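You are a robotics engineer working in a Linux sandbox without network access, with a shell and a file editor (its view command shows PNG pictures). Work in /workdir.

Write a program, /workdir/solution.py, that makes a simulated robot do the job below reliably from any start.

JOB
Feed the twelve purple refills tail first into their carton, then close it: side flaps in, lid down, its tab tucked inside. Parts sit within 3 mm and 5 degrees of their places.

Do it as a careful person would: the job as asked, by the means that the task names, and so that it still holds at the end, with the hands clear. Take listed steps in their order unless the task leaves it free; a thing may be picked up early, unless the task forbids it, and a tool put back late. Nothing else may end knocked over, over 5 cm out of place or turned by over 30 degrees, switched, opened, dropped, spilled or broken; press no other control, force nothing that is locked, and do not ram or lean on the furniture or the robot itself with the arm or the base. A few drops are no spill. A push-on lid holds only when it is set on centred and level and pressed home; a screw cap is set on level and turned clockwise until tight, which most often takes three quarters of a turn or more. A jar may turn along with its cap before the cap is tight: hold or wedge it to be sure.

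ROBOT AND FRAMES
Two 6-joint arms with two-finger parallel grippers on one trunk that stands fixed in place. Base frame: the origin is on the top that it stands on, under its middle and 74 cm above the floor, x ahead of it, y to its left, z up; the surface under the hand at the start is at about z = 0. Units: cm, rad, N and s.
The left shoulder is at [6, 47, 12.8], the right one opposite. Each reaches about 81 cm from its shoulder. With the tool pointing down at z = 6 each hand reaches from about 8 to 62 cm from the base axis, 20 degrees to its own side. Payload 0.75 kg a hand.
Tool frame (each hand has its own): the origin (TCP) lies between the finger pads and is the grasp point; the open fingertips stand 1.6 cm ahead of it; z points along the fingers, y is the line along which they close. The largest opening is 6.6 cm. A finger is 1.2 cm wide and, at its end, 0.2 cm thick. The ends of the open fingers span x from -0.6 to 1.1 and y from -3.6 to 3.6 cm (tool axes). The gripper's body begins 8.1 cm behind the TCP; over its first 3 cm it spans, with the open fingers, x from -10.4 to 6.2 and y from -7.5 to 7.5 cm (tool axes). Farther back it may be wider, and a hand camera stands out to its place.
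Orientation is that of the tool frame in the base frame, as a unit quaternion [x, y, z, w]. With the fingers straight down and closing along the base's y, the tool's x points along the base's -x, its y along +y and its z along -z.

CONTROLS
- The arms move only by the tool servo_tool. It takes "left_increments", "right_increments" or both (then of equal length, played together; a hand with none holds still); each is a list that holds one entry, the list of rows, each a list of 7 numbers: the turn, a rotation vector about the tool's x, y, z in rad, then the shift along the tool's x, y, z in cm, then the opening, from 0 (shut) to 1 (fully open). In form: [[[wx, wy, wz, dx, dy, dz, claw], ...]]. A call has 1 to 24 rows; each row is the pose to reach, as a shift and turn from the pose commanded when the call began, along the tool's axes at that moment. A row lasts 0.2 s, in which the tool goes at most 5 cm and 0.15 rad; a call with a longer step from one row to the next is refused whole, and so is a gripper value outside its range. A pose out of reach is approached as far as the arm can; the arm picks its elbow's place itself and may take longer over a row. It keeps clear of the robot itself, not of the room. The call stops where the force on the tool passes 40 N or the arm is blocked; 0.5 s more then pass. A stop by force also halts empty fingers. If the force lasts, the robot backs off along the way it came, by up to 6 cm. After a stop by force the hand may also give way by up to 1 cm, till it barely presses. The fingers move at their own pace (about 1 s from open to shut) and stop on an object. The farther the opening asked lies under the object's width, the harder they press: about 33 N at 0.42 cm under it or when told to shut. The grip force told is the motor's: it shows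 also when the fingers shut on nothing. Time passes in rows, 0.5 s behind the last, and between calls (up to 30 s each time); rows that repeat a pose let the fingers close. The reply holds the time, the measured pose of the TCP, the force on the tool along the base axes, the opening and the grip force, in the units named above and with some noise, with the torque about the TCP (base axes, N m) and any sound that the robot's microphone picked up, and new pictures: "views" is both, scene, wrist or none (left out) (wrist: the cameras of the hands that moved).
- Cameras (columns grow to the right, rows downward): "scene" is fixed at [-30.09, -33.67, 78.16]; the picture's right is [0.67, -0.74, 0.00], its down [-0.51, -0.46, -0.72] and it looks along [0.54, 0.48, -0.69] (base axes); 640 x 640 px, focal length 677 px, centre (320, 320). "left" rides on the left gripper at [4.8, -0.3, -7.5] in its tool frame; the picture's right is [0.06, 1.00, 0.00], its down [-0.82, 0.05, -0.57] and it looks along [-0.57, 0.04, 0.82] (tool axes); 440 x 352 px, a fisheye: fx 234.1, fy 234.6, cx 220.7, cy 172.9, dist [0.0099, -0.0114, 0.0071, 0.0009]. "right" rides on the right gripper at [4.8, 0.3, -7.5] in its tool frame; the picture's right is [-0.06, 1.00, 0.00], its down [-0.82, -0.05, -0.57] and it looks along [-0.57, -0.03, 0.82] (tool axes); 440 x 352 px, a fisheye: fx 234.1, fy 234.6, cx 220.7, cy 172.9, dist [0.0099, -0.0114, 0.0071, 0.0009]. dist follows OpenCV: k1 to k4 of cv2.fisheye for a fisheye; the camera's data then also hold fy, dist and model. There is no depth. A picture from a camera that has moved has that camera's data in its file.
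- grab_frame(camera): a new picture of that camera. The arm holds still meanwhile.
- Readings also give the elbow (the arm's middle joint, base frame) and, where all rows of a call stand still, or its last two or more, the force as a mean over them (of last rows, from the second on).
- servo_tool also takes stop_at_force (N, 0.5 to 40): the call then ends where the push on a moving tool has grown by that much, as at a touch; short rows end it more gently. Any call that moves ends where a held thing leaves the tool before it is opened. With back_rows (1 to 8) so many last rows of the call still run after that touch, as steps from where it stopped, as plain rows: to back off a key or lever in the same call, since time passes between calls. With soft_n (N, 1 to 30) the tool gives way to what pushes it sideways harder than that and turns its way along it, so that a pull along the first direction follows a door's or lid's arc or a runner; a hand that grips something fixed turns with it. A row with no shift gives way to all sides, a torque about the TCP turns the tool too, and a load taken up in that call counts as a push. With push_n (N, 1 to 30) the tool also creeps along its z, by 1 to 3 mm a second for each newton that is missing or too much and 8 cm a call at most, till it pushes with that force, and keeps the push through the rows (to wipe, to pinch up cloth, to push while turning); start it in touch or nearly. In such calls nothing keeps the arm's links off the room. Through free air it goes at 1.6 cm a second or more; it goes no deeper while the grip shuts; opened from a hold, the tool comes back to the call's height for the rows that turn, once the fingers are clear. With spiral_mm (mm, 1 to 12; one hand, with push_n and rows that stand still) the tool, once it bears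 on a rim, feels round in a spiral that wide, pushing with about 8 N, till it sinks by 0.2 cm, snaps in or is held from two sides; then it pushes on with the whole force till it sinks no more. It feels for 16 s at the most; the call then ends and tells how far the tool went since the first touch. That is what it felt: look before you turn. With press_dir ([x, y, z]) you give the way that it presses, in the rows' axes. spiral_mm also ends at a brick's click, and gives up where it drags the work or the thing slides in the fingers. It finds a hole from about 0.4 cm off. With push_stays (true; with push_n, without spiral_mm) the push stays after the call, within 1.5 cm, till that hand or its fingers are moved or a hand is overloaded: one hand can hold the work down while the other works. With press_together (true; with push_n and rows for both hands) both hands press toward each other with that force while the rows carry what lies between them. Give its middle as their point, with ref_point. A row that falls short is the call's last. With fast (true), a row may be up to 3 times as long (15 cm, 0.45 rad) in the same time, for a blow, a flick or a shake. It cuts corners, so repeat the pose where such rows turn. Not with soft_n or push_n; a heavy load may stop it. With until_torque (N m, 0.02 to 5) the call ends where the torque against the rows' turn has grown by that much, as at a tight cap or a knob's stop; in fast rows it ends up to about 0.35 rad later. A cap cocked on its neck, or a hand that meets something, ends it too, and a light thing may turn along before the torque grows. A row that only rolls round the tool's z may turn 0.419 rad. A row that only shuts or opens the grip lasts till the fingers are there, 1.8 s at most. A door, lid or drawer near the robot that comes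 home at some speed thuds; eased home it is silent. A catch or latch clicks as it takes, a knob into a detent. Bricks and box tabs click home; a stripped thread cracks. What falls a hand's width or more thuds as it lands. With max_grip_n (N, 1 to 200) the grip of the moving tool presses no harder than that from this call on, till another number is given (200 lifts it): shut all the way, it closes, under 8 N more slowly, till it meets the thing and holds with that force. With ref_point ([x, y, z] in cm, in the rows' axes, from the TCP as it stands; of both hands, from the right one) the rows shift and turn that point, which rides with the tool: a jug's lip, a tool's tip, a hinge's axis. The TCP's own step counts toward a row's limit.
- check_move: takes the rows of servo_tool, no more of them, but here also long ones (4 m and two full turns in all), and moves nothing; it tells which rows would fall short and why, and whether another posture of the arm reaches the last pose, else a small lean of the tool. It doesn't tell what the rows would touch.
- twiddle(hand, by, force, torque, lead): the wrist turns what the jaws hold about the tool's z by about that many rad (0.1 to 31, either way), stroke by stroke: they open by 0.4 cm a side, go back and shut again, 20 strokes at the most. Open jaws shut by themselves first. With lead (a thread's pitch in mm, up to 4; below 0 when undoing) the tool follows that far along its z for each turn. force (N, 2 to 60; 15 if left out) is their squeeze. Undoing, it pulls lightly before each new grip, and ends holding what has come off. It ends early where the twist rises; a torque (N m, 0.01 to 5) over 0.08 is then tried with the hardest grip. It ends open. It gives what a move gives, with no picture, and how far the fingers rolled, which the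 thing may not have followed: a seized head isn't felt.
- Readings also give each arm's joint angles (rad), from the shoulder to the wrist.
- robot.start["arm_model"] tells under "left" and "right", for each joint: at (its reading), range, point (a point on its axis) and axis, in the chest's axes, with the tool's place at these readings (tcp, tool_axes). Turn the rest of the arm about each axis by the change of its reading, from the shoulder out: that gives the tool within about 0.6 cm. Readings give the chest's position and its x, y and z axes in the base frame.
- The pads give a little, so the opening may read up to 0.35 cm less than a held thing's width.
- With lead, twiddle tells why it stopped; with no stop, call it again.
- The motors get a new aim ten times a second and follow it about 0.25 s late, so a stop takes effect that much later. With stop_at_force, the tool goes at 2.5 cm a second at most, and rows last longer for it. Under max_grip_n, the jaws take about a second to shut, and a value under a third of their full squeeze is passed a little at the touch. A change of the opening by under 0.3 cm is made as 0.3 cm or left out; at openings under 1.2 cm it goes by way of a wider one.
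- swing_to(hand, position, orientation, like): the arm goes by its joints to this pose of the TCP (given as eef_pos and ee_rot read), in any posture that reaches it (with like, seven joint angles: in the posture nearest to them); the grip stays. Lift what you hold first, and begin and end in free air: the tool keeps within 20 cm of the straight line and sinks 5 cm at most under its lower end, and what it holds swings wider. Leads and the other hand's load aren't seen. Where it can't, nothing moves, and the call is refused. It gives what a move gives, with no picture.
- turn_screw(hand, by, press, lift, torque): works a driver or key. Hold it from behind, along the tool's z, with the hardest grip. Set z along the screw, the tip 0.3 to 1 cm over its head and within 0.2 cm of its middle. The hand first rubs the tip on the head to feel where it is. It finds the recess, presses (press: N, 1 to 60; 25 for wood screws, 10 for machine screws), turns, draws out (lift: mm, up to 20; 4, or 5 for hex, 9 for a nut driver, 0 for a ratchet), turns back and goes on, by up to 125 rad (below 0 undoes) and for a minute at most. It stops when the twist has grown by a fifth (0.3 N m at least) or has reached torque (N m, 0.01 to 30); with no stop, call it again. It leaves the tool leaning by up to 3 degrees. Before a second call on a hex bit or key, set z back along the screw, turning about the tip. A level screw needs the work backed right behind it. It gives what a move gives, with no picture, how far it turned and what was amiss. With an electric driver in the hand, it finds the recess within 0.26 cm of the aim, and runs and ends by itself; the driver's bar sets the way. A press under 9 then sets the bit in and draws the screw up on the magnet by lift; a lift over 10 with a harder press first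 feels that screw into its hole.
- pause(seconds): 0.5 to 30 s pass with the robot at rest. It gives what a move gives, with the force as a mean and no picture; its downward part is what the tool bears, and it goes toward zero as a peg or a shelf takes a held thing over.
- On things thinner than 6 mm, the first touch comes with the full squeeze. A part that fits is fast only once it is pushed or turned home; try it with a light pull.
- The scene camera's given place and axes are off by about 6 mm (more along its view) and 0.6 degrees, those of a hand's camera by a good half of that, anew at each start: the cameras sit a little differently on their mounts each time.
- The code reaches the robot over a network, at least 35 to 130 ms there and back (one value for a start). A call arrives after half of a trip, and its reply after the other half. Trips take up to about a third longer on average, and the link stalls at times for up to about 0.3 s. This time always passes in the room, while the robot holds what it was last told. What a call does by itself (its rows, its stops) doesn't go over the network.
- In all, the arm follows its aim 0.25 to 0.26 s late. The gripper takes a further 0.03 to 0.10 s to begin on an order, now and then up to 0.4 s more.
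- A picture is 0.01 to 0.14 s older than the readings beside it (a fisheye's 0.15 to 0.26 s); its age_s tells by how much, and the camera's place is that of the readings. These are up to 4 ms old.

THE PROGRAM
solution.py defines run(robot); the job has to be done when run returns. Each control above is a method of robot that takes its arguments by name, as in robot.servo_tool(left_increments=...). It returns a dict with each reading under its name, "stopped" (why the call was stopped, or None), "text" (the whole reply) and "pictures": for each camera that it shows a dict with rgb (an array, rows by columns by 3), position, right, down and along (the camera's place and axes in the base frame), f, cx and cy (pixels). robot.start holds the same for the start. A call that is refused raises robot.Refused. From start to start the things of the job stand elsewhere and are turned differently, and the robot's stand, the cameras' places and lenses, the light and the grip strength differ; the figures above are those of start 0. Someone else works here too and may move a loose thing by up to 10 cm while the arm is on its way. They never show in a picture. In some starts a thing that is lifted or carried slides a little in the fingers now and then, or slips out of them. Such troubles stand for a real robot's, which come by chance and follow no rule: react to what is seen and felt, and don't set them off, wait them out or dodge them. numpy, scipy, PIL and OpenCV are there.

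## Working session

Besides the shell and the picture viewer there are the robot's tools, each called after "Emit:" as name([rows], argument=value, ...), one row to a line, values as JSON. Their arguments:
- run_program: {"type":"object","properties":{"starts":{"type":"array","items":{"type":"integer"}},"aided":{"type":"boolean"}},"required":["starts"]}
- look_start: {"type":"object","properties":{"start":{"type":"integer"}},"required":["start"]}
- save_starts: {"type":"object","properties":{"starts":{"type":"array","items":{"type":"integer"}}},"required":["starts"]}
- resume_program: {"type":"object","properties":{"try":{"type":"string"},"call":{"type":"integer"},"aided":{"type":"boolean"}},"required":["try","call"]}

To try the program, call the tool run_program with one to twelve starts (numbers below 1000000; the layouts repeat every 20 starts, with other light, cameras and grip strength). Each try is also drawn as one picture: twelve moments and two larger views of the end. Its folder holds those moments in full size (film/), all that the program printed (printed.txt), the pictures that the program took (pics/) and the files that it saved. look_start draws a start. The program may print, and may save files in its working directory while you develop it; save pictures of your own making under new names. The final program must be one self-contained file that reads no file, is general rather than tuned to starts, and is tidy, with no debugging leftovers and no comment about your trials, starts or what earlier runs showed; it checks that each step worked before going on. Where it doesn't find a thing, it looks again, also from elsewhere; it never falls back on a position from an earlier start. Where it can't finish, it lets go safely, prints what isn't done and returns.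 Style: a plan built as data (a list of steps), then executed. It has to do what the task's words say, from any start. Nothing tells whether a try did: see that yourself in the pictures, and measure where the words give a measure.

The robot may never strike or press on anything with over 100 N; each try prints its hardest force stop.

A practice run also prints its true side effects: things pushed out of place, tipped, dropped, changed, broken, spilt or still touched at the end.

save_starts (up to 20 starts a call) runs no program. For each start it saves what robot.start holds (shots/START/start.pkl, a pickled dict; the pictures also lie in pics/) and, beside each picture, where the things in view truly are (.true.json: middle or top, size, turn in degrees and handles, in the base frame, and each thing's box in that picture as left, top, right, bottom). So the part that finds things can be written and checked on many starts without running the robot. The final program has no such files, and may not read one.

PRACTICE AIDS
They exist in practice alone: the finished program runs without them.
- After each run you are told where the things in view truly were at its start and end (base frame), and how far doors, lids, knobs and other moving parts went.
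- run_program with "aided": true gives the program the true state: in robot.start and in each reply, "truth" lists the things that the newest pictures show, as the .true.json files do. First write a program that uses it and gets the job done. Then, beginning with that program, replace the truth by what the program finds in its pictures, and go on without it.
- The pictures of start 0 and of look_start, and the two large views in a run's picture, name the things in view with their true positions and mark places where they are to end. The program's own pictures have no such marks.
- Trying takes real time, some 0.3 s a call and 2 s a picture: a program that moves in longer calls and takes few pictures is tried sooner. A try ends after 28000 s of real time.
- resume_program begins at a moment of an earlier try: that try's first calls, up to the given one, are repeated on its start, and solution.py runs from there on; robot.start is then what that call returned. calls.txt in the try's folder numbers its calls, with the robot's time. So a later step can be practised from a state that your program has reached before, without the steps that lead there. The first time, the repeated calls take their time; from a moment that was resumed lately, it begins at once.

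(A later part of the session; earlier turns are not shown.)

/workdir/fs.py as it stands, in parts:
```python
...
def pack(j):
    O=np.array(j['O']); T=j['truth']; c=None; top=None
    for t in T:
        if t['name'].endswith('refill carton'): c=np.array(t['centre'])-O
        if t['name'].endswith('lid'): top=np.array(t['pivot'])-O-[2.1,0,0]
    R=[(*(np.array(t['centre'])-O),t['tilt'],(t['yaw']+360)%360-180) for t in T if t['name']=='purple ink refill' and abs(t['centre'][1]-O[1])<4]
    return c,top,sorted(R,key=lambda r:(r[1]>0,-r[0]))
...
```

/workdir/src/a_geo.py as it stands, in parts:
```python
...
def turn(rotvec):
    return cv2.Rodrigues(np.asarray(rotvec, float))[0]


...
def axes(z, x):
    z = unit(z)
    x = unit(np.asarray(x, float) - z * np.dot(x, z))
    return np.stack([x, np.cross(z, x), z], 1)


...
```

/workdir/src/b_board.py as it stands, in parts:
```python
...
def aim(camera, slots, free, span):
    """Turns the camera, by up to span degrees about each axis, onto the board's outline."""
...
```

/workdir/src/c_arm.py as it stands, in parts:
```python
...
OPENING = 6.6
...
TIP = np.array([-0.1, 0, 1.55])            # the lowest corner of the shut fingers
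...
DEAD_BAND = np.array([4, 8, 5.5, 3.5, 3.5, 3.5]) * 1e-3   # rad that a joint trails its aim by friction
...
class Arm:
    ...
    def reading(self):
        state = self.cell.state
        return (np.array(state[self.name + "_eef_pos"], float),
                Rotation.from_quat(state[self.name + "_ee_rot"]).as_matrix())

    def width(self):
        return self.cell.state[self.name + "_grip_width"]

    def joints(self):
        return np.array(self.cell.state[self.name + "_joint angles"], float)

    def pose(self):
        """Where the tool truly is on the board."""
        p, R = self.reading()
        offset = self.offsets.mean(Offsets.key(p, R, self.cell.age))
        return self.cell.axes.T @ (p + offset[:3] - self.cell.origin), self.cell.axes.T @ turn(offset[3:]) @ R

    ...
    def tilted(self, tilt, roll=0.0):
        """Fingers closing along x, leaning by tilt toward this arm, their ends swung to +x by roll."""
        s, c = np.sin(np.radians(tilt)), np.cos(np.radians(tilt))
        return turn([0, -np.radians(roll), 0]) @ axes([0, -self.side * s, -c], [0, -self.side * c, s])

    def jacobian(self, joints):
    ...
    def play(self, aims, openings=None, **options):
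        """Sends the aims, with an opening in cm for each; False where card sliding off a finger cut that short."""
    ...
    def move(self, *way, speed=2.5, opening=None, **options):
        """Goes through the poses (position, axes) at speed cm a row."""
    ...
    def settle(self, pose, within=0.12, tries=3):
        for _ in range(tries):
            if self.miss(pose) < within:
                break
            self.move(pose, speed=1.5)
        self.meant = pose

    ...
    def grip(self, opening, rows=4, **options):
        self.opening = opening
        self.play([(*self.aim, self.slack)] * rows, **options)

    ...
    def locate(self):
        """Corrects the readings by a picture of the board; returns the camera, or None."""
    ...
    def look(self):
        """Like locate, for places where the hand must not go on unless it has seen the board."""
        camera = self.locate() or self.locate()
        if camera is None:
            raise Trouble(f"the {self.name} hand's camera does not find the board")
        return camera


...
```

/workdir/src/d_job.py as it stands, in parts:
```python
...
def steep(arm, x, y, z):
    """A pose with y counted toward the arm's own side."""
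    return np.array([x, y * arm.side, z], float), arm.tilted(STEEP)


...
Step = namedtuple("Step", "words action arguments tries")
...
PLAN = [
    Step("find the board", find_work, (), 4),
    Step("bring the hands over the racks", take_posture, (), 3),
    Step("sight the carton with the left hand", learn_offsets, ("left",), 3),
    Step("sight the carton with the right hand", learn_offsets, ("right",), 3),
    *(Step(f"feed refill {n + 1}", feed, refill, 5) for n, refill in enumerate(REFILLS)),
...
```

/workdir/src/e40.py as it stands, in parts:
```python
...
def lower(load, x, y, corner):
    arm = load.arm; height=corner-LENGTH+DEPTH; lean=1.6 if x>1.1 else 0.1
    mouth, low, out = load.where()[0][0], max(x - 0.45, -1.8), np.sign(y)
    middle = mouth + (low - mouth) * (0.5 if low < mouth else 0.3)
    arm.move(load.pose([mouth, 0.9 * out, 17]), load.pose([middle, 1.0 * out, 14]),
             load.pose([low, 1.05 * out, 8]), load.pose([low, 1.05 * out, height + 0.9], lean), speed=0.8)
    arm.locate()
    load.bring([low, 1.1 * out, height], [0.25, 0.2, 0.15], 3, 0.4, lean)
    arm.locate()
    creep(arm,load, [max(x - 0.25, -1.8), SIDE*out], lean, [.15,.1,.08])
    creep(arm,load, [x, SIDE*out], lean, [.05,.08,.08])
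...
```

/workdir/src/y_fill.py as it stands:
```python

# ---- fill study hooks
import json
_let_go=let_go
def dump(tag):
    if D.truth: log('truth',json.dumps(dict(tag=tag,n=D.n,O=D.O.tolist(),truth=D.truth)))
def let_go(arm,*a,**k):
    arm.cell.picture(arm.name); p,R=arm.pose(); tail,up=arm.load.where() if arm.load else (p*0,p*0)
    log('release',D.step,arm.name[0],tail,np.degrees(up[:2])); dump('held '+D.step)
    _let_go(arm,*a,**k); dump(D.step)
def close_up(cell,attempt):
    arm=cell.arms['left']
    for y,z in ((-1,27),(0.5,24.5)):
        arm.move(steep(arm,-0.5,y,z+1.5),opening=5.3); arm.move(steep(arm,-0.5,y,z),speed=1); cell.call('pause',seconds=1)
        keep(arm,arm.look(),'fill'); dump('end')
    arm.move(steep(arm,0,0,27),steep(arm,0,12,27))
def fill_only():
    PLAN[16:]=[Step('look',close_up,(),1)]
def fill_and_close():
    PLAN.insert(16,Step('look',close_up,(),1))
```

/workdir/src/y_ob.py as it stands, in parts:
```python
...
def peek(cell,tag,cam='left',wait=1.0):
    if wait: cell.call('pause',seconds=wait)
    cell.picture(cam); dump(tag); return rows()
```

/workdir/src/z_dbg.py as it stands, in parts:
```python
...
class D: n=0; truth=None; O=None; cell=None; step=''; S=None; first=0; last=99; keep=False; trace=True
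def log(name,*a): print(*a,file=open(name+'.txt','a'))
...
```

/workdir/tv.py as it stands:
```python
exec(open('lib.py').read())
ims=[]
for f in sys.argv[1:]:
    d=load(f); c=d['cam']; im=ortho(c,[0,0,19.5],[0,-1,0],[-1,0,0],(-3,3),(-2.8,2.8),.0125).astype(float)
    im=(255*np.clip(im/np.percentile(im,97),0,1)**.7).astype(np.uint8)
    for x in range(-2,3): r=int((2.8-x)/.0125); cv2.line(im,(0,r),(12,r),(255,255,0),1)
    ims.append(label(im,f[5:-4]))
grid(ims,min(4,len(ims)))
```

```bash
cd /workdir; cat runs/065*/kick.txt; cat runs/065*/locate.txt
```

```text
start 122333 223334
[ 0.01 -0.55 10.26] w4.66 2N t-0.0,0.0 c0.1 122334 123334 -> t-0.0,0.0 c0.1 122334 123334
[-0.17 -0.66 10.17] w4.64 3N t-0.2,0.0 c-0.1 U12334 123344 -> t-0.1,0.0 c0.0 123344 123445
[-0.24 -0.65 10.17] w4.63 0N t-0.2,0.1 c-0.1 U12345 123445 -> t-0.2,0.1 c-0.1 U12345 123455
[ 0.16 -0.62 10.46] w4.63 0N t0.4,0.1 c0.2 234566 234566 -> t-0.0,0.1 c0.0 ffffff fffffU
[ 0.14 -0.63 10.43] w4.63 0N t-0.0,0.1 c0.0 ffffff fffffU -> t-0.0,0.1 c0.0 ffffff fffffU
[-0.16 -0.54 10.41] w4.63 0N t-0.2,0.0 c-0.1 ffffff ffffff -> t-0.1,0.0 c0.0 U12345 123456
[-0.16 -0.62 10.31] w4.63 0N t-0.1,0.0 c0.0 U12345 123456 -> t-0.1,0.0 c0.0 U12345 123456
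[ 0.12 -0.6  10.51] w4.63 0N t0.2,0.0 c0.1 123456 234567 -> t-0.1,0.0 c0.0 ffffff fffffU
[ 0.08 -0.58 10.59] w4.63 0N t-0.0,0.1 c0.0 ffffff fffffU -> t-0.1,0.0 c0.0 ffffff fffffU
[-0.04 -0.55  8.55] w4.63 0N t-0.1,0.0 c-0.1 ffffff fffffU -> t-0.1,0.0 c0.0 ffffff fffffU
[-0.2  -0.62  8.53] w4.64 0N t-0.2,0.0 c-0.2 ffffff fffffU -> t-0.2,0.0 c-0.2 ffffff fffffU
[-0.24 -0.6   8.64] w4.64 0N t-0.2,0.0 c-0.2 ffffff fffffU -> t-0.2,0.0 c-0.1 ffffff fffffU
[ 0.2  -0.65  8.79] w4.64 0N t0.2,0.1 c0.2 fffffU fffffU -> t0.1,0.0 c0.1 ffffff fffffU
[ 0.19 -0.66  8.83] w4.55 0N t0.1,0.0 c0.2 ffffff fffffU -> t0.1,0.0 c0.1 ffffff fffffU
[-0.06 -0.6   8.79] w4.55 0N t-0.1,0.0 c0.0 ffffff fffffU -> t-0.1,0.0 c0.0 ffffff fffffU
[-0.15 -0.63  8.8 ] w4.55 0N t-0.1,0.0 c-0.1 ffffff fffffU -> t-0.1,0.0 c-0.1 ffffff fffffU
[ 0.06 -0.59  8.91] w4.55 0N t-0.0,0.0 c0.0 ffffff fffffU -> t-0.1,0.0 c0.0 ffffff fffffU
[ 0.08 -0.56  8.97] w4.55 0N t-0.0,0.0 c0.1 ffffff fffffU -> t-0.0,0.0 c0.1 ffffff fffffU
[462] l kick  [-0.03  1.74 27.1 ] jump [-0.01 -0.01 -0.01] [-0.  0.  0.]
[466] r kick  [  0.   -13.99  24.19] jump [ 0.   -0.01 -0.  ] [-0.  -0.   0.1]
[468] r kick  [-0.15 -9.31 13.8 ] jump [-0.16  0.07 -0.  ] [-0.1 -0.1  0.1]
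[470] r kick  [-0.17 -6.6  11.  ] jump [-0.03 -0.06 -0.01] [-0.1  0.  -0. ]
```

```bash
cd /workdir; cat > src/e46.py <<'EOF'
def tong(arm,x,y,z,tilt=55):
    R=arm.tilted(tilt); return np.array([x,y*arm.side,z])-R@TIP,R
def top():
    t=[t for t in D.truth if t['name'].endswith('lid')][0]; c=[t for t in D.truth if t['name'].endswith('refill carton')]
    return 't%.1f'%(t['pivot'][0]-D.O[0]-2.1)+(' c%.1f'%(c[0]['centre'][0]-D.O[0]) if c else '')
def nudge(self,x,within=.03):
    for i in range(12):
        p,R=self.pose(); gap=x-(p+R@TIP)[0]
        if abs(gap)<within: break
        J=self.jacobian(self.joints())[:,0]
        rate=(self.cell.axes.T@(J[:3]+np.cross(J[3:],self.reading()[1]@TIP)))[0]
        change=np.clip(gap/rate,-.006,.006); slack=self.slack.copy(); slack[0]=DEAD_BAND[0]*np.sign(change)
        step=J*(change+.5*(slack-self.slack)[0])
        self.play([(self.aim[0]+step[:3],turn(step[3:])@self.aim[1],slack)]*2)
    return i
def kick(cell,attempt):
    L,R=cell.arms.values()
    L.move(steep(L,0,2,28),opening=5.3); L.look(); log('kick','start',peek(cell,'start'))
    R.move(steep(R,0,14,24),opening=OPENING); R.locate()
    R.move(tong(R,0,8,13)); R.locate(); R.move(tong(R,0,5.5,11),speed=1); R.locate(); R.settle(tong(R,0,5.5,11),.1,3)
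    for z in (11.5,13,14.5,16,17.5):
        R.move(tong(R,0,0.3,z),speed=.5); R.settle(tong(R,0,0.3,z),.1,3); d=.2*(z-1.3)/18.5
        for k in range(8):
            n=nudge(R,-0.03+d*(-1)**k); p,Q=R.pose(); tip=p+Q@TIP
            R.grip(4.55,2); a=peek(cell,'shut',wait=0); ta=top(); w=R.width(); f=cell.state['right_gripper_force']
            R.grip(5.8,2); b=peek(cell,'open')
            log('kick',n,tip,'%.0fN'%f,ta,a,'->',top(),b)
PLAN[16:]=[Step('kick',kick,(),1)]
EOF
./mk.sh a_geo.py b_board.py c_arm.py d_job.py z_dbg.py s_state.py y_fill.py y_ob.py e46.py
```

```text
(no output)
```

Emit:
resume_program(try="057_start1384", call=460, aided=true)

```text
start 1384: the program crashed; ended at 741 s after 181 calls; force stops 0; side effects: dozen is still touched; picture: runs/066_start1384/film.png
truly, at the start (base frame, cm): purple ink refill middle [14.8, 14.0, 10.3], turned -180.0 degrees; purple ink refill middle [22.8, 14.0, 10.3], turned -180.0 degrees; purple ink refill middle [14.8, 18.5, 10.3], turned -180.0 degrees; purple ink refill middle [22.8, 18.5, 10.3], turned -180.0 degrees; purple ink refill middle [14.8, 23.0, 10.3], turned -180.0 degrees; purple ink refill middle [22.8, 23.0, 10.3], turned -180.0 degrees; purple ink refill middle [14.8, -13.0, 10.3], turned -180.0 degrees; purple ink refill middle [22.8, -13.0, 10.3], turned -180.0 degrees; purple ink refill middle [14.8, -17.5, 10.3], turned -180.0 degrees; purple ink refill middle [22.8, -17.5, 10.3], turned -180.0 degrees; purple ink refill middle [14.8, -22.0, 10.3], turned -180.0 degrees; purple ink refill middle [22.8, -22.0, 10.3], turned -180.0 degrees; purple ink carton tuck tab middle [23.4, 0.5, 24.1], turned to 12.0 degrees (shut 100.0, open 0.0); purple ink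 carton lid middle [22.0, 0.5, 21.7], turned to 122.0 degrees (shut 0.0, open 150.0); purple ink carton right flap middle [19.0, -2.7, 21.0], turned to 118.0 degrees (shut 0.0, open 140.0); purple ink carton left flap middle [18.9, 3.6, 21.1], turned to 112.0 degrees (shut 0.0, open 140.0)
truly, at the end (base frame, cm): purple ink refill middle [18.2, -0.8, 10.5], turned 180.0 degrees; purple ink refill middle [17.6, -0.8, 10.6], turned 180.0 degrees; purple ink refill middle [19.8, -0.7, 10.5], turned 180.0 degrees; purple ink refill middle [19.0, -0.8, 10.5], turned 180.0 degrees; purple ink refill middle [20.9, -0.8, 10.5], turned 180.0 degrees; purple ink refill middle [20.4, -0.7, 10.5], turned 180.0 degrees; purple ink refill middle [18.0, 1.7, 10.5], turned 179.0 degrees; purple ink refill middle [17.4, 1.8, 10.6], turned 180.0 degrees; purple ink refill middle [19.6, 1.8, 10.5], turned 180.0 degrees; purple ink refill middle [18.7, 1.7, 10.5], turned 180.0 degrees; purple ink refill middle [20.6, 1.8, 10.5], turned 179.0 degrees; purple ink refill middle [20.1, 1.8, 10.5], turned 180.0 degrees; purple ink carton tuck tab middle [23.5, 0.5, 24.3], turned to 12.0 degrees (shut 100.0, open 0.0); purple ink carton right flap middle [19.2, -2.7, 21.0], turned to 118.1 degrees (shut 0.0, open 140.0); purple ink refill carton middle [18.9, 0.5, 10.7], turned -90.0 degrees; purple ink carton left flap middle [19.2, 3.6, 21.1], turned to 112.1 degrees (shut 0.0, open 140.0)
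truly, parts that move: purple ink carton tuck tab turns from 100 (shut) to 0 (open) degrees: 12 at the start, 12 to 12 on the way, 12 at the end; purple ink carton lid turns from 0 (shut) to 150 (open) degrees: 122 at the start, 118 to 122 on the way, 118 at the end; purple ink carton right flap turns from 0 (shut) to 140 (open) degrees: 118 at the start, 118 to 118.1 on the way, 118.1 at the end; purple ink carton left flap turns from 0 (shut) to 140 (open) degrees: 112 at the start, 112 to 112.1 on the way, 112.1 at the end
[480] STOP kick stopped in row 2 (right hand): the held thing left the tool; the comma
Traceback (most recent call last):
  File "solution.py", line 1164, in run
    _run(robot); print(parts())
    ~~~~^^^^^^^
  File "solution.py", line 1049, in run
    if not carry_out(cell, step):
           ~~~~~~~~~^^^^^^^^^^^^
  File "solution.py", line 1156, in carry_out
    ok=_carry(cell,step)
  File "solution.py", line 1035, in carry_out
    step.action(cell, attempt, *step.arguments)
    ~~~~~~~~~~~^^^^^^^^^^^^^^^^^^^^^^^^^^^^^^^^
  File "solution.py", line 1246, in kick
    R.grip(4.55,2); a=peek(cell,'shut',wait=0); ta=top(); w=R.width(); f=cell.state['right_gripper_force']
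                                                   ~~~^^
  File "solution.py", line 1225, in top
    t=[t for t in D.truth if t['name'].endswith('lid')][0]; c=[t for t in D.truth if t['name'].endswith('refill carton')]
      ~~~~~~~~~~~~~~~~~~~~~~~~~~~~~~~~~~~~~~~~~~~~~~~~~^^^
IndexError: list index out of range
```

```bash
cd /workdir; cat runs/066*/kick.txt; python3 fs.py steps runs/066_start1384 | tail -1
```

```text
start 122333 223334
2 [ 0.07 -0.51 11.27] 23N t0.2 c0.1 123345 123445 -> t-0.1 c0.0 U12345 123455
11 [-0.07 -0.58 11.91] 0N t-0.1 c0.0 U12345 123455 -> t-0.1 c0.0 U12345 123455
8 [ 0.08 -0.51 12.13] 0N t-0.1 c0.0 U12345 123455 -> t-0.1 c0.0 U12345 123455
1 [-0.16 -0.45 12.15] 0N t-0.3 c-0.1 U12344 U12345 -> t-0.1 c0.0 U12345 123456
2 [ 0.06 -0.53 12.2 ] 0N t0.1 c0.0 123455 123456 -> t-0.1 c0.0 ffffff fffffU
3 [-0.12 -0.41 12.22] 0N t-0.3 c-0.1 ffffff ffffff -> t-0.1 c0.0 ffffU1 fffU12
4 [ 0.06 -0.48 12.26] 0N t0.1 c0.1 fffU12 fffU12 -> t-0.1 c0.0 ffffff fffffU
2 [-0.14 -0.48 12.21] 0N t-0.2 c-0.1 ffffff ffffff -> t-0.1 c0.0 ffffff fffffU
0 [ 0.08 -0.29 13.05] 0N t0.2 c0.1 fffffU fffffU -> t-0.1 c0.0 ffffff fffffU
10 [-0.13 -0.39 12.91] 0N t-0.3 c-0.2 ffffff ffffff -> t-0.1 c0.0 U12456 123456
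2 [ 0.1  -0.46 12.99] 0N t0.1 c0.1 123456 123457 -> t-0.1 c0.0 ffU123 fU1234
9 [-0.18 -0.34 13.16] 1N t-0.2 c-0.1 ffU123 fU1234 -> t-0.1 c0.0 U12446 123456
7 [ 0.08 -0.51 13.06] 0N t-0.0 c0.0 123456 123456 -> t-0.1 c0.0 U12346 123456
1 [-0.17 -0.38 13.17] 0N t-0.4 c-0.2 ffffff ffffff -> t-0.1 c0.0 U12356 123456
2 [ 0.11 -0.53 13.12] 0N t0.1 c0.1 123456 123567 -> t-0.0 c0.0 ffffff fffffU
7 [-0.14 -0.36 13.24] 0N t-0.1 c0.0 ffffff ffffff -> t-0.0 c0.0 ffffff fffffU
  shut c0.1,0.0 L 2.1,1.3|89+0 1.6,1.2|88+0 1.0,1.2|87+0 0.2,1.3|88+0 -0.6,1.3|88+0 -1.2,1.3|88+0 R 1.8,1.3|88-1 1.3,1.3|87+0 0.8,1.3|86+0 -0.1,1.2|87+0 -0.8,1.2|88-1 -1.4,1.3|87+0
```

```bash
cd /workdir; sed -e 's/^X=lambda n:.*/X=lambda n:[1.38,.84,.28,-.28,-.85,-1.42][n\/\/2]+STAG*(1-2*(n%2))/' -e 's/lean=1.6 if x>1.1/lean=1.8 if x>1.1/' src/e40.py > src/e47.py; ./mk.sh a_geo.py b_board.py c_arm.py d_job.py z_dbg.py y_fill.py e47.py
```

```text
(no output)
```

Emit:
run_program(starts=[1021,1384], aided=true)

```text
start 1021: the program ran to its end; ended at 565 s after 467 calls; force stops 0; side effects: none; picture: runs/067_start1021/film.png
truly, at the start (base frame, cm): purple ink refill middle [14.8, 14.0, 10.3], turned 180.0 degrees; purple ink refill middle [22.8, 14.0, 10.3], turned 180.0 degrees; purple ink refill middle [14.8, 18.5, 10.3], turned 180.0 degrees; purple ink refill middle [22.8, 18.5, 10.3], turned 180.0 degrees; purple ink refill middle [14.8, 23.0, 10.3], turned 180.0 degrees; purple ink refill middle [22.8, 23.0, 10.3], turned 180.0 degrees; purple ink refill middle [14.8, -13.0, 10.3], turned 180.0 degrees; purple ink refill middle [22.8, -13.0, 10.3], turned 180.0 degrees; purple ink refill middle [14.8, -17.5, 10.3], turned 180.0 degrees; purple ink refill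 middle [22.8, -17.5, 10.3], turned 180.0 degrees; purple ink refill middle [14.8, -22.0, 10.3], turned 180.0 degrees; purple ink refill middle [22.8, -22.0, 10.3], turned 180.0 degrees; purple ink carton tuck tab middle [23.4, 0.5, 24.1], turned to 12.0 degrees (shut 100.0, open 0.0); purple ink carton lid middle [22.0, 0.5, 21.7], turned to 122.0 degrees (shut 0.0, open 150.0); purple ink carton left flap middle [19.0, 3.6, 21.1], turned to 112.0 degrees (shut 0.0, open 140.0); purple ink carton right flap middle [19.0, -2.7, 21.0], turned to 118.0 degrees (shut 0.0, open 140.0)
truly, at the end (base frame, cm): purple ink refill middle [18.4, -0.6, 10.5], turned -180.0 degrees; purple ink refill middle [17.8, -0.5, 10.5], turned -179.0 degrees; purple ink refill middle [19.6, -0.7, 10.5], turned 179.0 degrees; purple ink refill middle [18.9, -0.7, 10.5], turned 179.0 degrees; purple ink refill middle [20.8, -0.7, 10.5], turned -3.0 degrees; purple ink refill middle [20.2, -0.6, 10.5], turned 178.0 degrees; purple ink refill middle [18.1, 1.8, 10.5], turned -180.0 degrees; purple ink refill middle [17.1, 1.7, 10.5], turned -4.0 degrees; purple ink refill middle [19.3, 1.6, 10.5], turned -179.0 degrees; purple ink refill middle [18.7, 1.8, 10.5], turned 180.0 degrees; purple ink refill middle [20.5, 1.5, 10.5], turned -175.0 degrees; purple ink refill middle [19.8, 1.7, 10.5], turned -176.0 degrees; purple ink carton left flap middle [19.0, 3.7, 21.1], turned to 112.7 degrees (shut 0.0, open 140.0); purple ink carton right flap middle [19.0, -2.6, 21.0], turned to 118.1 degrees (shut 0.0, open 140.0); purple ink carton tuck tab middle [23.5, 0.6, 24.1], turned to 12.0 degrees (shut 100.0, open 0.0); purple ink carton lid middle [22.1, 0.6, 21.7], turned to 122.6 degrees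 (shut 0.0, open 150.0)
truly, parts that move: purple ink carton tuck tab turns from 100 (shut) to 0 (open) degrees: 12 at the start, 12 to 12 on the way, 12 at the end; purple ink carton lid turns from 0 (shut) to 150 (open) degrees: 122 at the start, 121.8 to 125.2 on the way, 122.6 at the end; purple ink carton left flap turns from 0 (shut) to 140 (open) degrees: 112 at the start, 112 to 112.7 on the way, 112.7 at the end; purple ink carton right flap turns from 0 (shut) to 140 (open) degrees: 118 at the start, 118 to 118.1 on the way, 118.1 at the end
Done: twelve refills are in the carton, and it is closed.
lef 112.7 lid 122.6 rig 118.1 tuc 12 [2.1 0.1]

start 1384: the program ran to its end; ended at 579 s after 469 calls; force stops 0; side effects: none; picture: runs/067_start1384/film.png
truly, at the start (base frame, cm): purple ink refill middle [14.8, 14.0, 10.3], turned -180.0 degrees; purple ink refill middle [22.8, 14.0, 10.3], turned -180.0 degrees; purple ink refill middle [14.8, 18.5, 10.3], turned -180.0 degrees; purple ink refill middle [22.8, 18.5, 10.3], turned -180.0 degrees; purple ink refill middle [14.8, 23.0, 10.3], turned -180.0 degrees; purple ink refill middle [22.8, 23.0, 10.3], turned -180.0 degrees; purple ink refill middle [14.8, -13.0, 10.3], turned -180.0 degrees; purple ink refill middle [22.8, -13.0, 10.3], turned -180.0 degrees; purple ink refill middle [14.8, -17.5, 10.3], turned -180.0 degrees; purple ink refill middle [22.8, -17.5, 10.3], turned -180.0 degrees; purple ink refill middle [14.8, -22.0, 10.3], turned -180.0 degrees; purple ink refill middle [22.8, -22.0, 10.3], turned -180.0 degrees; purple ink carton tuck tab middle [23.4, 0.5, 24.1], turned to 12.0 degrees (shut 100.0, open 0.0); purple ink carton lid middle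 [22.0, 0.5, 21.7], turned to 122.0 degrees (shut 0.0, open 150.0); purple ink carton right flap middle [19.0, -2.7, 21.0], turned to 118.0 degrees (shut 0.0, open 140.0); purple ink carton left flap middle [18.9, 3.6, 21.1], turned to 112.0 degrees (shut 0.0, open 140.0)
truly, at the end (base frame, cm): purple ink refill middle [18.5, -0.6, 10.5], turned -180.0 degrees; purple ink refill middle [18.0, -0.7, 10.5], turned -180.0 degrees; purple ink refill middle [19.8, -0.7, 10.5], turned 180.0 degrees; purple ink refill middle [19.2, -0.4, 10.5], turned 180.0 degrees; purple ink refill middle [20.8, -0.7, 10.5], turned 176.0 degrees; purple ink refill middle [20.3, -0.7, 10.5], turned 179.0 degrees; purple ink refill middle [18.3, 1.8, 10.5], turned 180.0 degrees; purple ink refill middle [17.2, 1.9, 10.5], turned 176.0 degrees; purple ink refill middle [19.6, 1.8, 10.5], turned 179.0 degrees; purple ink refill middle [18.9, 1.7, 10.5], turned 180.0 degrees; purple ink refill middle [20.6, 1.8, 10.5], turned -178.0 degrees; purple ink refill middle [20.1, 1.9, 10.5], turned -180.0 degrees; purple ink carton left flap middle [19.0, 3.8, 21.0], turned to 119.4 degrees (shut 0.0, open 140.0); purple ink carton right flap middle [19.0, -2.6, 21.0], turned to 118.1 degrees (shut 0.0, open 140.0); purple ink carton tuck tab middle [23.4, 0.6, 24.2], turned to 12.0 degrees (shut 100.0, open 0.0); purple ink carton lid middle [22.0, 0.6, 21.7], turned to 121.0 degrees (shut 0.0, open 150.0)
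truly, parts that move: purple ink carton tuck tab turns from 100 (shut) to 0 (open) degrees: 12 at the start, 12 to 12 on the way, 12 at the end; purple ink carton lid turns from 0 (shut) to 150 (open) degrees: 122 at the start, 121 to 123.3 on the way, 121 at the end; purple ink carton right flap turns from 0 (shut) to 140 (open) degrees: 118 at the start, 118 to 118.1 on the way, 118.1 at the end; purple ink carton left flap turns from 0 (shut) to 140 (open) degrees: 112 at the start, 112 to 119.4 on the way, 119.4 at the end
Done: twelve refills are in the carton, and it is closed.
lef 119.4 lid 121 rig 118.1 tuc 12 [2.1 0.1]
```

```bash
cd /workdir; cat > ft.py <<'EOF'
import sys,json,numpy as np
from fs import pack
def tails(j):
    c,top,R=pack(j); f=lambda r:'%.2f'%(r[0]-9*np.sin(np.radians(90-r[3])))
    return 'L '+' '.join(f(r) for r in R if r[1]<0)+'  R '+' '.join(f(r) for r in R if r[1]>=0)
if __name__=='__main__':
    for d in sys.argv[2:]:
        J=[json.loads(l) for l in open(d+'/truth.txt')]
        for j in [j for j in J if j['tag'].startswith(sys.argv[1])]: print(d[5:],j['tag'],tails(j))
EOF
python3 fs.py end runs/067*; python3 ft.py end runs/067*; ls runs/067*/state*
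```

```text
067_start1021
   t-0.0,0.1 L 2.0,1.2|+177 1.4,1.1|-2 0.8,1.2|89-1 0.1,1.2|89-1 -0.4,1.1|89+0 -1.0,1.0|88+1 R 1.7,1.0|+5 1.0,1.2|89+4 0.5,1.1|89+1 -0.1,1.3|89+0 -0.7,1.3|88+0 -1.7,1.2|+176
067_start1384
   t-0.0,0.1 L 2.0,1.2|-4 1.5,1.2|89-1 1.0,1.2|88+0 0.4,0.9|88+0 -0.3,1.1|87+0 -0.8,1.2|86+0 R 1.8,1.3|89+2 1.3,1.4|88+0 0.8,1.3|88-1 0.1,1.2|88+0 -0.5,1.3|87+0 -1.6,1.4|-4
067_start1021 end L 2.00 1.40 0.64 -0.06 -0.56 -1.31  R 1.70 0.84 0.34 -0.26 -1.01 -1.70
067_start1021 end L 2.00 1.40 0.64 -0.06 -0.56 -1.31  R 1.70 0.84 0.34 -0.26 -1.01 -1.70
067_start1384 end L 2.00 1.34 0.69 0.09 -0.77 -1.43  R 1.64 0.99 0.49 -0.21 -0.97 -1.60
067_start1384 end L 2.00 1.34 0.69 0.09 -0.77 -1.43  R 1.64 0.99 0.49 -0.21 -0.97 -1.60
runs/067_start1021/state_16_458.txt
runs/067_start1021/state_4_27.txt
runs/067_start1384/state_16_460.txt
runs/067_start1384/state_4_28.txt
```

```bash
cd /workdir; python3 ft.py feed runs/067* | cut -c15-; python3 fs.py held runs/067_start1021 | cut -c1-200; grep "refill [345] " runs/067_start1021/creep.txt
```

```text
feed refill 1 L 1.54  R 
feed refill 2 L 1.59  R 1.03
feed refill 3 L 1.59 0.80  R 1.29
feed refill 4 L 2.00 1.20  R 1.50 0.80
feed refill 5 L 1.90 1.20 0.30  R 1.60 0.80
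feed refill 6 L 2.00 1.30 0.60  R 1.60 0.90 0.20
feed refill 7 L 2.00 1.30 0.60 -0.20  R 1.60 0.90 0.20
feed refill 8 L 1.90 1.20 0.50 -0.10  R 1.50 0.80 0.20 -0.40
feed refill 9 L 2.00 1.40 0.64 -0.06 -0.70  R 1.60 0.84 0.24 -0.30
feed refill 10 L 2.10 1.40 0.70 0.00 -0.60  R 1.70 1.00 0.40 -0.30 -1.00
feed refill 11 L 2.10 1.40 0.64 -0.06 -0.71 -1.50  R 1.70 0.84 0.24 -0.36 -1.01
feed refill 12 L 2.00 1.40 0.64 -0.06 -0.56 -1.31  R 1.70 0.84 0.34 -0.26 -1.01 -1.70
feed refill 1 L 1.49  R 
feed refill 2 L 1.49  R 1.13
feed refill 3 L 1.59 0.90  R 1.39
feed refill 4 L 1.59 0.83  R 1.39 0.60
feed refill 5 L 1.59 0.93 0.40  R 1.39 0.63
feed refill 6 L 1.59 0.93 0.43  R 1.49 0.73 0.10
feed refill 7 L 1.84 1.19 0.43 -0.20  R 1.49 0.73 0.23
feed refill 8 L 1.74 1.09 0.43 -0.17  R 1.49 0.73 0.23 -0.50
feed refill 9 L 1.84 1.19 0.53 -0.17 -0.90  R 1.49 0.99 0.23 -0.47
feed refill 10 L 2.00 1.34 0.69 0.09 -0.51  R 1.64 0.99 0.49 -0.21 -1.00
feed refill 11 L 2.00 1.34 0.69 0.09 -0.61 -1.40  R 1.54 0.89 0.39 -0.31 -1.07
feed refill 12 L 2.00 1.34 0.69 0.09 -0.77 -1.43  R 1.64 0.99 0.49 -0.21 -0.97 -1.60
067_start1021
   held l [ 1.45 -1.28  4.43] [1.87 0.31] ['1.8,-1.3,13.5|88+1']
  1  t-0.1,-0.1 L 1.7,1.3|89+0 R 
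   held r [1.33 1.16 4.54] [ 1.85 -0.32] ['1.6,1.2,13.4|88-20']
  2  t-0.1,0.0 L 1.9,1.2|88+0 R 1.5,1.0|87-2
   held l [ 0.88 -1.19  3.66] [0.13 0.23] ['1.0,-1.2,12.7|90+9']
  3  t-0.1,-0.1 L 1.9,1.3|88+0 0.8,1.1|-175 R 1.6,0.9|88-1
   held r [0.74 1.15 3.59] [ 0.21 -0.33] ['0.8,1.1,12.6|90-43']
  4  t-0.0,0.1 L 2.0,1.2|-1 1.2,1.1|-1 R 1.5,1.0|+2 0.8,1.2|-1
   held l [ 0.39 -1.26  3.29] [-0.1   0.18] ['0.4,-1.3,12.3|90+94']
  5  t-0.0,-0.1 L 1.9,1.3|-6 1.2,1.3|-6 0.3,1.3|-173 R 1.6,0.9|-5 0.8,1.1|-12
   held r [0.22 1.19 3.06] [ 0.22 -0.03] ['0.3,1.2,12.0|90+47']
  6  t-0.0,0.1 L 2.0,1.2|-2 1.3,1.1|-1 0.6,1.2|-179 R 1.6,1.0|+1 0.9,1.2|+0 0.2,1.1|+179
   held l [-0.23 -1.23  3.21] [0.11 0.11] ['-0.2,-1.3,12.2|90+68']
  7  t-0.0,0.0 L 2.0,1.3|-4 1.3,1.2|-4 0.6,1.3|-4 -0.2,1.3|-179 R 1.6,0.9|-4 0.9,1.1|-4 0.2,1.0|-4
   held r [-0.35  1.17  3.2 ] [ 0.01 -0.3 ] ['-0.4,1.2,12.2|90-70']
  8  t-0.1,0.1 L 1.9,1.2|-3 1.2,1.1|+0 0.5,1.2|+0 -0.1,1.2|-3 R 1.5,1.0|+3 0.8,1.2|+1 0.2,1.1|-1 -0.4,1.3|-2
   held l [-0.73 -1.23  3.27] [0.09 0.08] ['-0.7,-1.2,12.3|90+77']
  9  t-0.0,-0.1 L 2.0,1.3|+178 1.4,1.3|-2 0.8,1.3|89-1 0.1,1.3|89-1 -0.7,1.3|-5 R 1.6,0.9|+5 1.0,1.1|89+4 0.4,1.0|89+1 -0.3,1.2|-1
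   held r [-0.97  1.29  3.42] [ 0.1  -0.31] ['-1.0,1.2,12.4|90-59']
  10  t-0.0,0.1 L 2.1,1.2|+175 1.4,1.1|-3 0.7,1.2|-2 0.0,1.2|-2 -0.6,1.1|+1 R 1.7,1.0|-1 1.0,1.2|+2 0.4,1.1|+0 -0.3,1.3|+0 -1.0,1.3|-2
   held l [-1.34 -1.21  3.76] [0.21 0.32] ['-1.3,-1.2,12.8|90+61']
  11  t-0.0,0.0 L 2.1,1.2|-17 1.4,1.2|-1 0.8,1.2|89+0 0.1,1.3|89+0 -0.4,1.2|88+2 -1.5,1.1|-178 R 1.7,1.0|+6 1.0,1.2|89+4 0.4,1.1|89+2 -0.2,1.3|89+1 -0.7,1.3|88+1
   held r [-1.52  1.25  3.63] [ 0.03 -0.26] ['-1.6,1.2,12.6|90-43']
  12  t-0.0,0.1 L 2.0,1.2|+177 1.4,1.1|-2 0.8,1.2|89-1 0.1,1.2|89-1 -0.4,1.1|89+0 -1.0,1.0|88+1 R 1.7,1.0|+5 1.0,1.2|89+4 0.5,1.1|89+1 -0.1,1.3|89+0 -0.7,1.3|88+0 -1.7,1.2|+176
  end  t-0.0,0.1 L 2.0,1.2|+177 1.4,1.1|-2 0.8,1.2|89-1 0.1,1.2|89-1 -0.4,1.1|89+0 -1.0,1.0|88+1 R 1.7,1.0|+5 1.0,1.2|89+4 0.5,1.1|89+1 -0.1,1.3|89+0 -0.7,1.3|88+0 -1.7,1.2|+176
  end  t-0.0,0.1 L 2.0,1.2|+177 1.4,1.1|-2 0.8,1.2|89-1 0.1,1.2|89-1 -0.4,1.1|89+0 -1.0,1.0|88+1 R 1.7,1.0|+5 1.0,1.2|89+4 0.5,1.1|89+1 -0.1,1.3|89+0 -0.7,1.3|88+0 -1.7,1.2|+176
feed refill 3 0 [ 0.07 -0.02  0.03]
feed refill 3 0 [ 0.32 -0.02  0.03]
feed refill 3 1 [ 0.28 -0.09  0.02]
feed refill 3 2 [ 0.35 -0.09 -0.02]
feed refill 3 3 [ 0.12 -0.09  0.02]
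feed refill 3 4 [ 0.05 -0.03 -0.01]
feed refill 4 0 [ 0.31 -0.02 -0.01]
feed refill 4 1 [ 0.26 -0.06 -0.07]
feed refill 4 2 [ 0.14 -0.09 -0.06]
feed refill 4 0 [ 0.39 -0.09 -0.06]
feed refill 4 1 [-0.09 -0.08  0.13]
feed refill 4 2 [-0.03 -0.17  0.01]
feed refill 4 3 [-0.05 -0.16  0.01]
feed refill 4 4 [-0.08 -0.17  0.04]
feed refill 4 5 [-0.2  -0.01  0.06]
feed refill 4 6 [-0.08  0.02 -0.03]
feed refill 4 7 [-0.06  0.02 -0.02]
feed refill 4 8 [ 0.01  0.07 -0.03]
feed refill 5 0 [ 0.22 -0.07  0.02]
feed refill 5 1 [ 0.29 -0.35 -0.06]
feed refill 5 2 [ 0.12 -0.33 -0.08]
feed refill 5 3 [ 0.06 -0.26 -0.06]
feed refill 5 4 [ 0.07 -0.14 -0.07]
feed refill 5 5 [-0.24 -0.14  0.08]
feed refill 5 6 [-0.29 -0.04  0.11]
feed refill 5 7 [-0.06 -0.   -0.05]
feed refill 5 0 [ 0.19 -0.   -0.05]
feed refill 5 1 [ 0.19  0.01 -0.05]
feed refill 5 2 [ 0.18  0.01 -0.04]
feed refill 5 3 [-0.02  0.04  0.05]
```

```bash
cd /workdir; python3 - <<'EOF'
import json,numpy as np
from fs import pack
for d in ('runs/067_start1021','runs/067_start1384'):
  for l in open(d+'/truth.txt'):
    j=json.loads(l); c,top,R=pack(j); f=lambda r:'%.2f/%.2f%s'%(r[0]-9*np.sin(np.radians(90-r[3])),r[0]+9*np.sin(np.radians(90-r[3])),'*' if r[2]>11 else '')
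    if j['tag']!='end' and int(j['tag'].split()[-1])<11: print(j['tag'].replace('feed refill ','').ljust(8),'t%.1f,%.1f'%tuple(top[:2]) if top is not None else '','L',*[f(r) for r in R if r[1]<0],'  R',*[f(r) for r in R if r[1]>0])
EOF
grep "refill \(7\|10\) " runs/067_start1384/creep.txt
```

```text
held 1   t0.1,-0.1 L 1.49/2.11*   R
1        t-0.1,-0.1 L 1.54/1.86   R
held 2   t-0.1,0.0 L 1.59/2.21   R 1.29/1.91*
2        t-0.1,0.0 L 1.59/2.21   R 1.03/1.97
held 3   t-0.1,-0.1 L 1.59/2.21 1.00/1.00*   R 1.29/1.91
3        t-0.1,-0.1 L 1.59/2.21 0.80/0.80   R 1.29/1.91
held 4   t-0.0,0.1 L 2.00/2.00 1.20/1.20   R 1.50/1.50 0.80/0.80*
4        t-0.0,0.1 L 2.00/2.00 1.20/1.20   R 1.50/1.50 0.80/0.80
held 5   t-0.0,-0.1 L 1.90/1.90 1.20/1.20 0.40/0.40*   R 1.60/1.60 0.80/0.80
5        t-0.0,-0.1 L 1.90/1.90 1.20/1.20 0.30/0.30   R 1.60/1.60 0.80/0.80
held 6   t-0.0,0.1 L 2.10/2.10 1.24/1.56 0.64/0.96   R 1.54/1.86 0.94/1.26 0.30/0.30*
6        t-0.0,0.1 L 2.00/2.00 1.30/1.30 0.60/0.60   R 1.60/1.60 0.90/0.90 0.20/0.20
held 7   t-0.0,0.0 L 2.00/2.00 1.30/1.30 0.60/0.60 -0.20/-0.20*   R 1.60/1.60 0.90/0.90 0.20/0.20
7        t-0.0,0.0 L 2.00/2.00 1.30/1.30 0.60/0.60 -0.20/-0.20   R 1.60/1.60 0.90/0.90 0.20/0.20
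held 8   t-0.1,0.1 L 2.00/2.00 1.14/1.46 0.54/0.86 -0.16/0.16   R 1.44/1.76 0.84/1.16 0.24/0.56 -0.40/-0.40*
8        t-0.1,0.1 L 1.90/1.90 1.20/1.20 0.50/0.50 -0.10/-0.10   R 1.50/1.50 0.80/0.80 0.20/0.20 -0.40/-0.40
held 9   t-0.0,-0.1 L 2.00/2.00 1.40/1.40 0.64/0.96 -0.06/0.26 -0.70/-0.70*   R 1.60/1.60 0.84/1.16 0.24/0.56 -0.40/-0.40
9        t-0.0,-0.1 L 2.00/2.00 1.40/1.40 0.64/0.96 -0.06/0.26 -0.70/-0.70   R 1.60/1.60 0.84/1.16 0.24/0.56 -0.30/-0.30
held 10  t-0.0,0.1 L 2.10/2.10 1.40/1.40 0.70/0.70 0.00/0.00 -0.66/-0.34   R 1.70/1.70 1.00/1.00 0.40/0.40 -0.20/-0.20 -1.00/-1.00*
10       t-0.0,0.1 L 2.10/2.10 1.40/1.40 0.70/0.70 0.00/0.00 -0.60/-0.60   R 1.70/1.70 1.00/1.00 0.40/0.40 -0.30/-0.30 -1.00/-1.00
held 1   t-0.0,0.0 L 1.49/2.11*   R
1        t-0.1,0.0 L 1.49/2.11   R
held 2   t-0.0,0.1 L 1.49/2.11   R 1.19/1.81*
2        t-0.0,0.1 L 1.49/2.11   R 1.13/2.07
held 3   t-0.0,-0.1 L 1.59/2.21 1.00/1.00*   R 1.39/2.01
3        t-0.0,-0.1 L 1.59/2.21 0.90/0.90   R 1.39/2.01
held 4   t-0.0,0.0 L 1.59/2.21 0.83/1.77   R 1.39/2.01 0.70/0.70*
4        t-0.0,0.0 L 1.59/2.21 0.83/1.77   R 1.39/2.01 0.60/0.60
held 5   t-0.0,0.0 L 1.59/2.21 0.93/1.87 0.40/0.40*   R 1.49/2.11 0.73/1.67
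5        t-0.0,-0.1 L 1.59/2.21 0.93/1.87 0.40/0.40   R 1.39/2.01 0.63/1.57
held 6   t-0.0,0.1 L 1.59/2.21 0.93/1.87 0.43/1.37   R 1.49/2.11 0.73/1.67 0.20/0.20*
6        t-0.0,0.1 L 1.59/2.21 0.93/1.87 0.43/1.37   R 1.49/2.11 0.73/1.67 0.10/0.10
held 7   t-0.0,-0.1 L 1.84/2.16 1.19/1.81 0.43/1.37 -0.20/-0.20*   R 1.49/2.11 0.73/1.67 0.23/1.17
7        t-0.0,-0.1 L 1.84/2.16 1.19/1.81 0.43/1.37 -0.20/-0.20   R 1.49/2.11 0.73/1.67 0.23/1.17
held 8   t-0.0,0.0 L 1.74/2.06 1.09/1.71 0.43/1.37 -0.17/0.77   R 1.49/2.11 0.73/1.67 0.23/1.17 -0.40/-0.40*
8        t-0.0,0.0 L 1.74/2.06 1.09/1.71 0.43/1.37 -0.17/0.77   R 1.49/2.11 0.73/1.67 0.23/1.17 -0.50/-0.50
held 9   t-0.0,-0.1 L 1.84/2.16 1.19/1.81 0.53/1.47 -0.17/0.77 -0.80/-0.80*   R 1.49/2.11 0.99/1.61 0.23/1.17 -0.47/0.47
9        t-0.0,-0.1 L 1.84/2.16 1.19/1.81 0.53/1.47 -0.17/0.77 -0.90/-0.90   R 1.49/2.11 0.99/1.61 0.23/1.17 -0.47/0.47
held 10  t-0.0,0.1 L 2.00/2.00 1.34/1.66 0.69/1.31 0.09/0.71 -0.51/0.11   R 1.64/1.96 0.99/1.61 0.49/1.11 -0.21/0.41 -1.00/-1.00*
10       t-0.0,0.1 L 2.00/2.00 1.34/1.66 0.69/1.31 0.09/0.71 -0.51/0.11   R 1.64/1.96 0.99/1.61 0.49/1.11 -0.21/0.41 -1.00/-1.00
feed refill 7 0 [ 0.17 -0.11  0.03]
feed refill 7 1 [ 0.15 -0.31 -0.01]
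feed refill 7 2 [ 0.19 -0.19 -0.08]
feed refill 7 3 [-0.05  0.01 -0.04]
feed refill 7 0 [ 0.2   0.01 -0.04]
feed refill 7 1 [ 0.06  0.01 -0.  ]
feed refill 7 2 [ 0.06  0.01 -0.01]
feed refill 7 3 [-0.06 -0.04  0.02]
feed refill 7 4 [-0.13  0.05  0.05]
feed refill 7 5 [-0.19  0.02  0.03]
feed refill 7 6 [-0.09 -0.15 -0.  ]
feed refill 7 7 [-0.09 -0.03 -0.01]
feed refill 7 8 [ 0.02  0.01 -0.01]
feed refill 10 0 [ 0.09  0.26 -0.01]
feed refill 10 1 [0.12 0.22 0.09]
feed refill 10 2 [0.14 0.22 0.07]
feed refill 10 3 [ 0.25  0.07 -0.04]
feed refill 10 4 [ 0.15  0.08 -0.06]
feed refill 10 0 [ 0.4   0.08 -0.06]
feed refill 10 1 [ 0.22  0.11 -0.07]
feed refill 10 2 [ 0.08  0.09 -0.01]
feed refill 10 3 [-0.25  0.04  0.11]
feed refill 10 4 [-0.23 -0.02  0.08]
feed refill 10 5 [-0.11 -0.06 -0.  ]
feed refill 10 6 [-0.07 -0.07 -0.02]
feed refill 10 7 [-0.04 -0.1  -0.04]
feed refill 10 8 [-0.01 -0.07  0.02]
```

```bash
cd /workdir; head -8 runs/067_start1021/held.txt; ls runs/067_start1021/*.pkl; python3 tv.py runs/067_start1021/04*_fill.pkl runs/067_start1384/04*_fill.pkl; cat lib.py | head -30
```

```text
41 feed refill 1 l mouth [-0.02 -0.07 -0.08] 90 w 0.09 33N
78 feed refill 2 r mouth [ 0.01  0.11 -0.27] 89 w 0.06 33N
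110 feed refill 3 l mouth [ 0.08 -0.04 -0.06] 90 w 0.06 33N
145 feed refill 4 r mouth [ 0.01  0.12 -0.2 ] 89 w 0.06 33N
182 feed refill 5 l mouth [ 0.05 -0.18 -0.15] 90 w 0.09 33N
220 feed refill 6 r mouth [-0.    0.05 -0.18] 90 w 0.09 32N
262 feed refill 7 l mouth [ 0.03 -0.1  -0.16] 90 w 0.06 34N
298 feed refill 8 r mouth [-0.04  0.04 -0.11] 89 w 0.06 32N
runs/067_start1021/0462_l_fill.pkl
runs/067_start1021/0466_l_fill.pkl
import pickle,glob,json,time,sys
for f in ('a_geo','b_board','c_arm'): exec(open(f'/workdir/src/{f}.py').read())
np.set_printoptions(precision=2,suppress=True,linewidth=170)
def load(f):
    d=pickle.load(open(f,'rb')); c=Camera.__new__(Camera)
    for k in ('rgb','p','R','f','c','k'): setattr(c,k,d[k])
    d['cam']=c; m=c.at(*d['mount']); d['M']=m; return d
def pic(f):
    j=json.load(open(f[:-4]+'.json')); j['rgb']=cv2.imread(f)[...,::-1].copy(); return Camera(j)
def ortho(c,o,u,v,ur,vr,res=.01,gain=None):
    a=np.arange(*ur,res); b=np.arange(*vr,res); P=np.array(o,float)+a[None,:,None]*np.array(u,float)+b[:,None,None]*np.array(v,float)
    uv=c.project(P).astype(np.float32); im=cv2.remap(c.rgb,uv[...,0],uv[...,1],cv2.INTER_CUBIC)
    return im if gain is None else (255*(im/255)**gain).astype(np.uint8)
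def grid(ims,cols,out='/workdir/v/a.png'):
    h=max(i.shape[0] for i in ims); w=max(i.shape[1] for i in ims)
    ims=[np.pad(i if i.ndim==3 else np.dstack([i]*3),((0,h-i.shape[0]+2),(0,w-i.shape[1]+2),(0,0))) for i in ims]
    ims=ims+[ims[0]*0]*(-len(ims)%cols)
    cv2.imwrite(out,np.vstack([np.hstack(ims[i:i+cols]) for i in range(0,len(ims),cols)])[...,::-1])
def label(im,t): im=np.ascontiguousarray(im); cv2.putText(im,t,(3,14),0,.5,(255,255,0),1); return im
```

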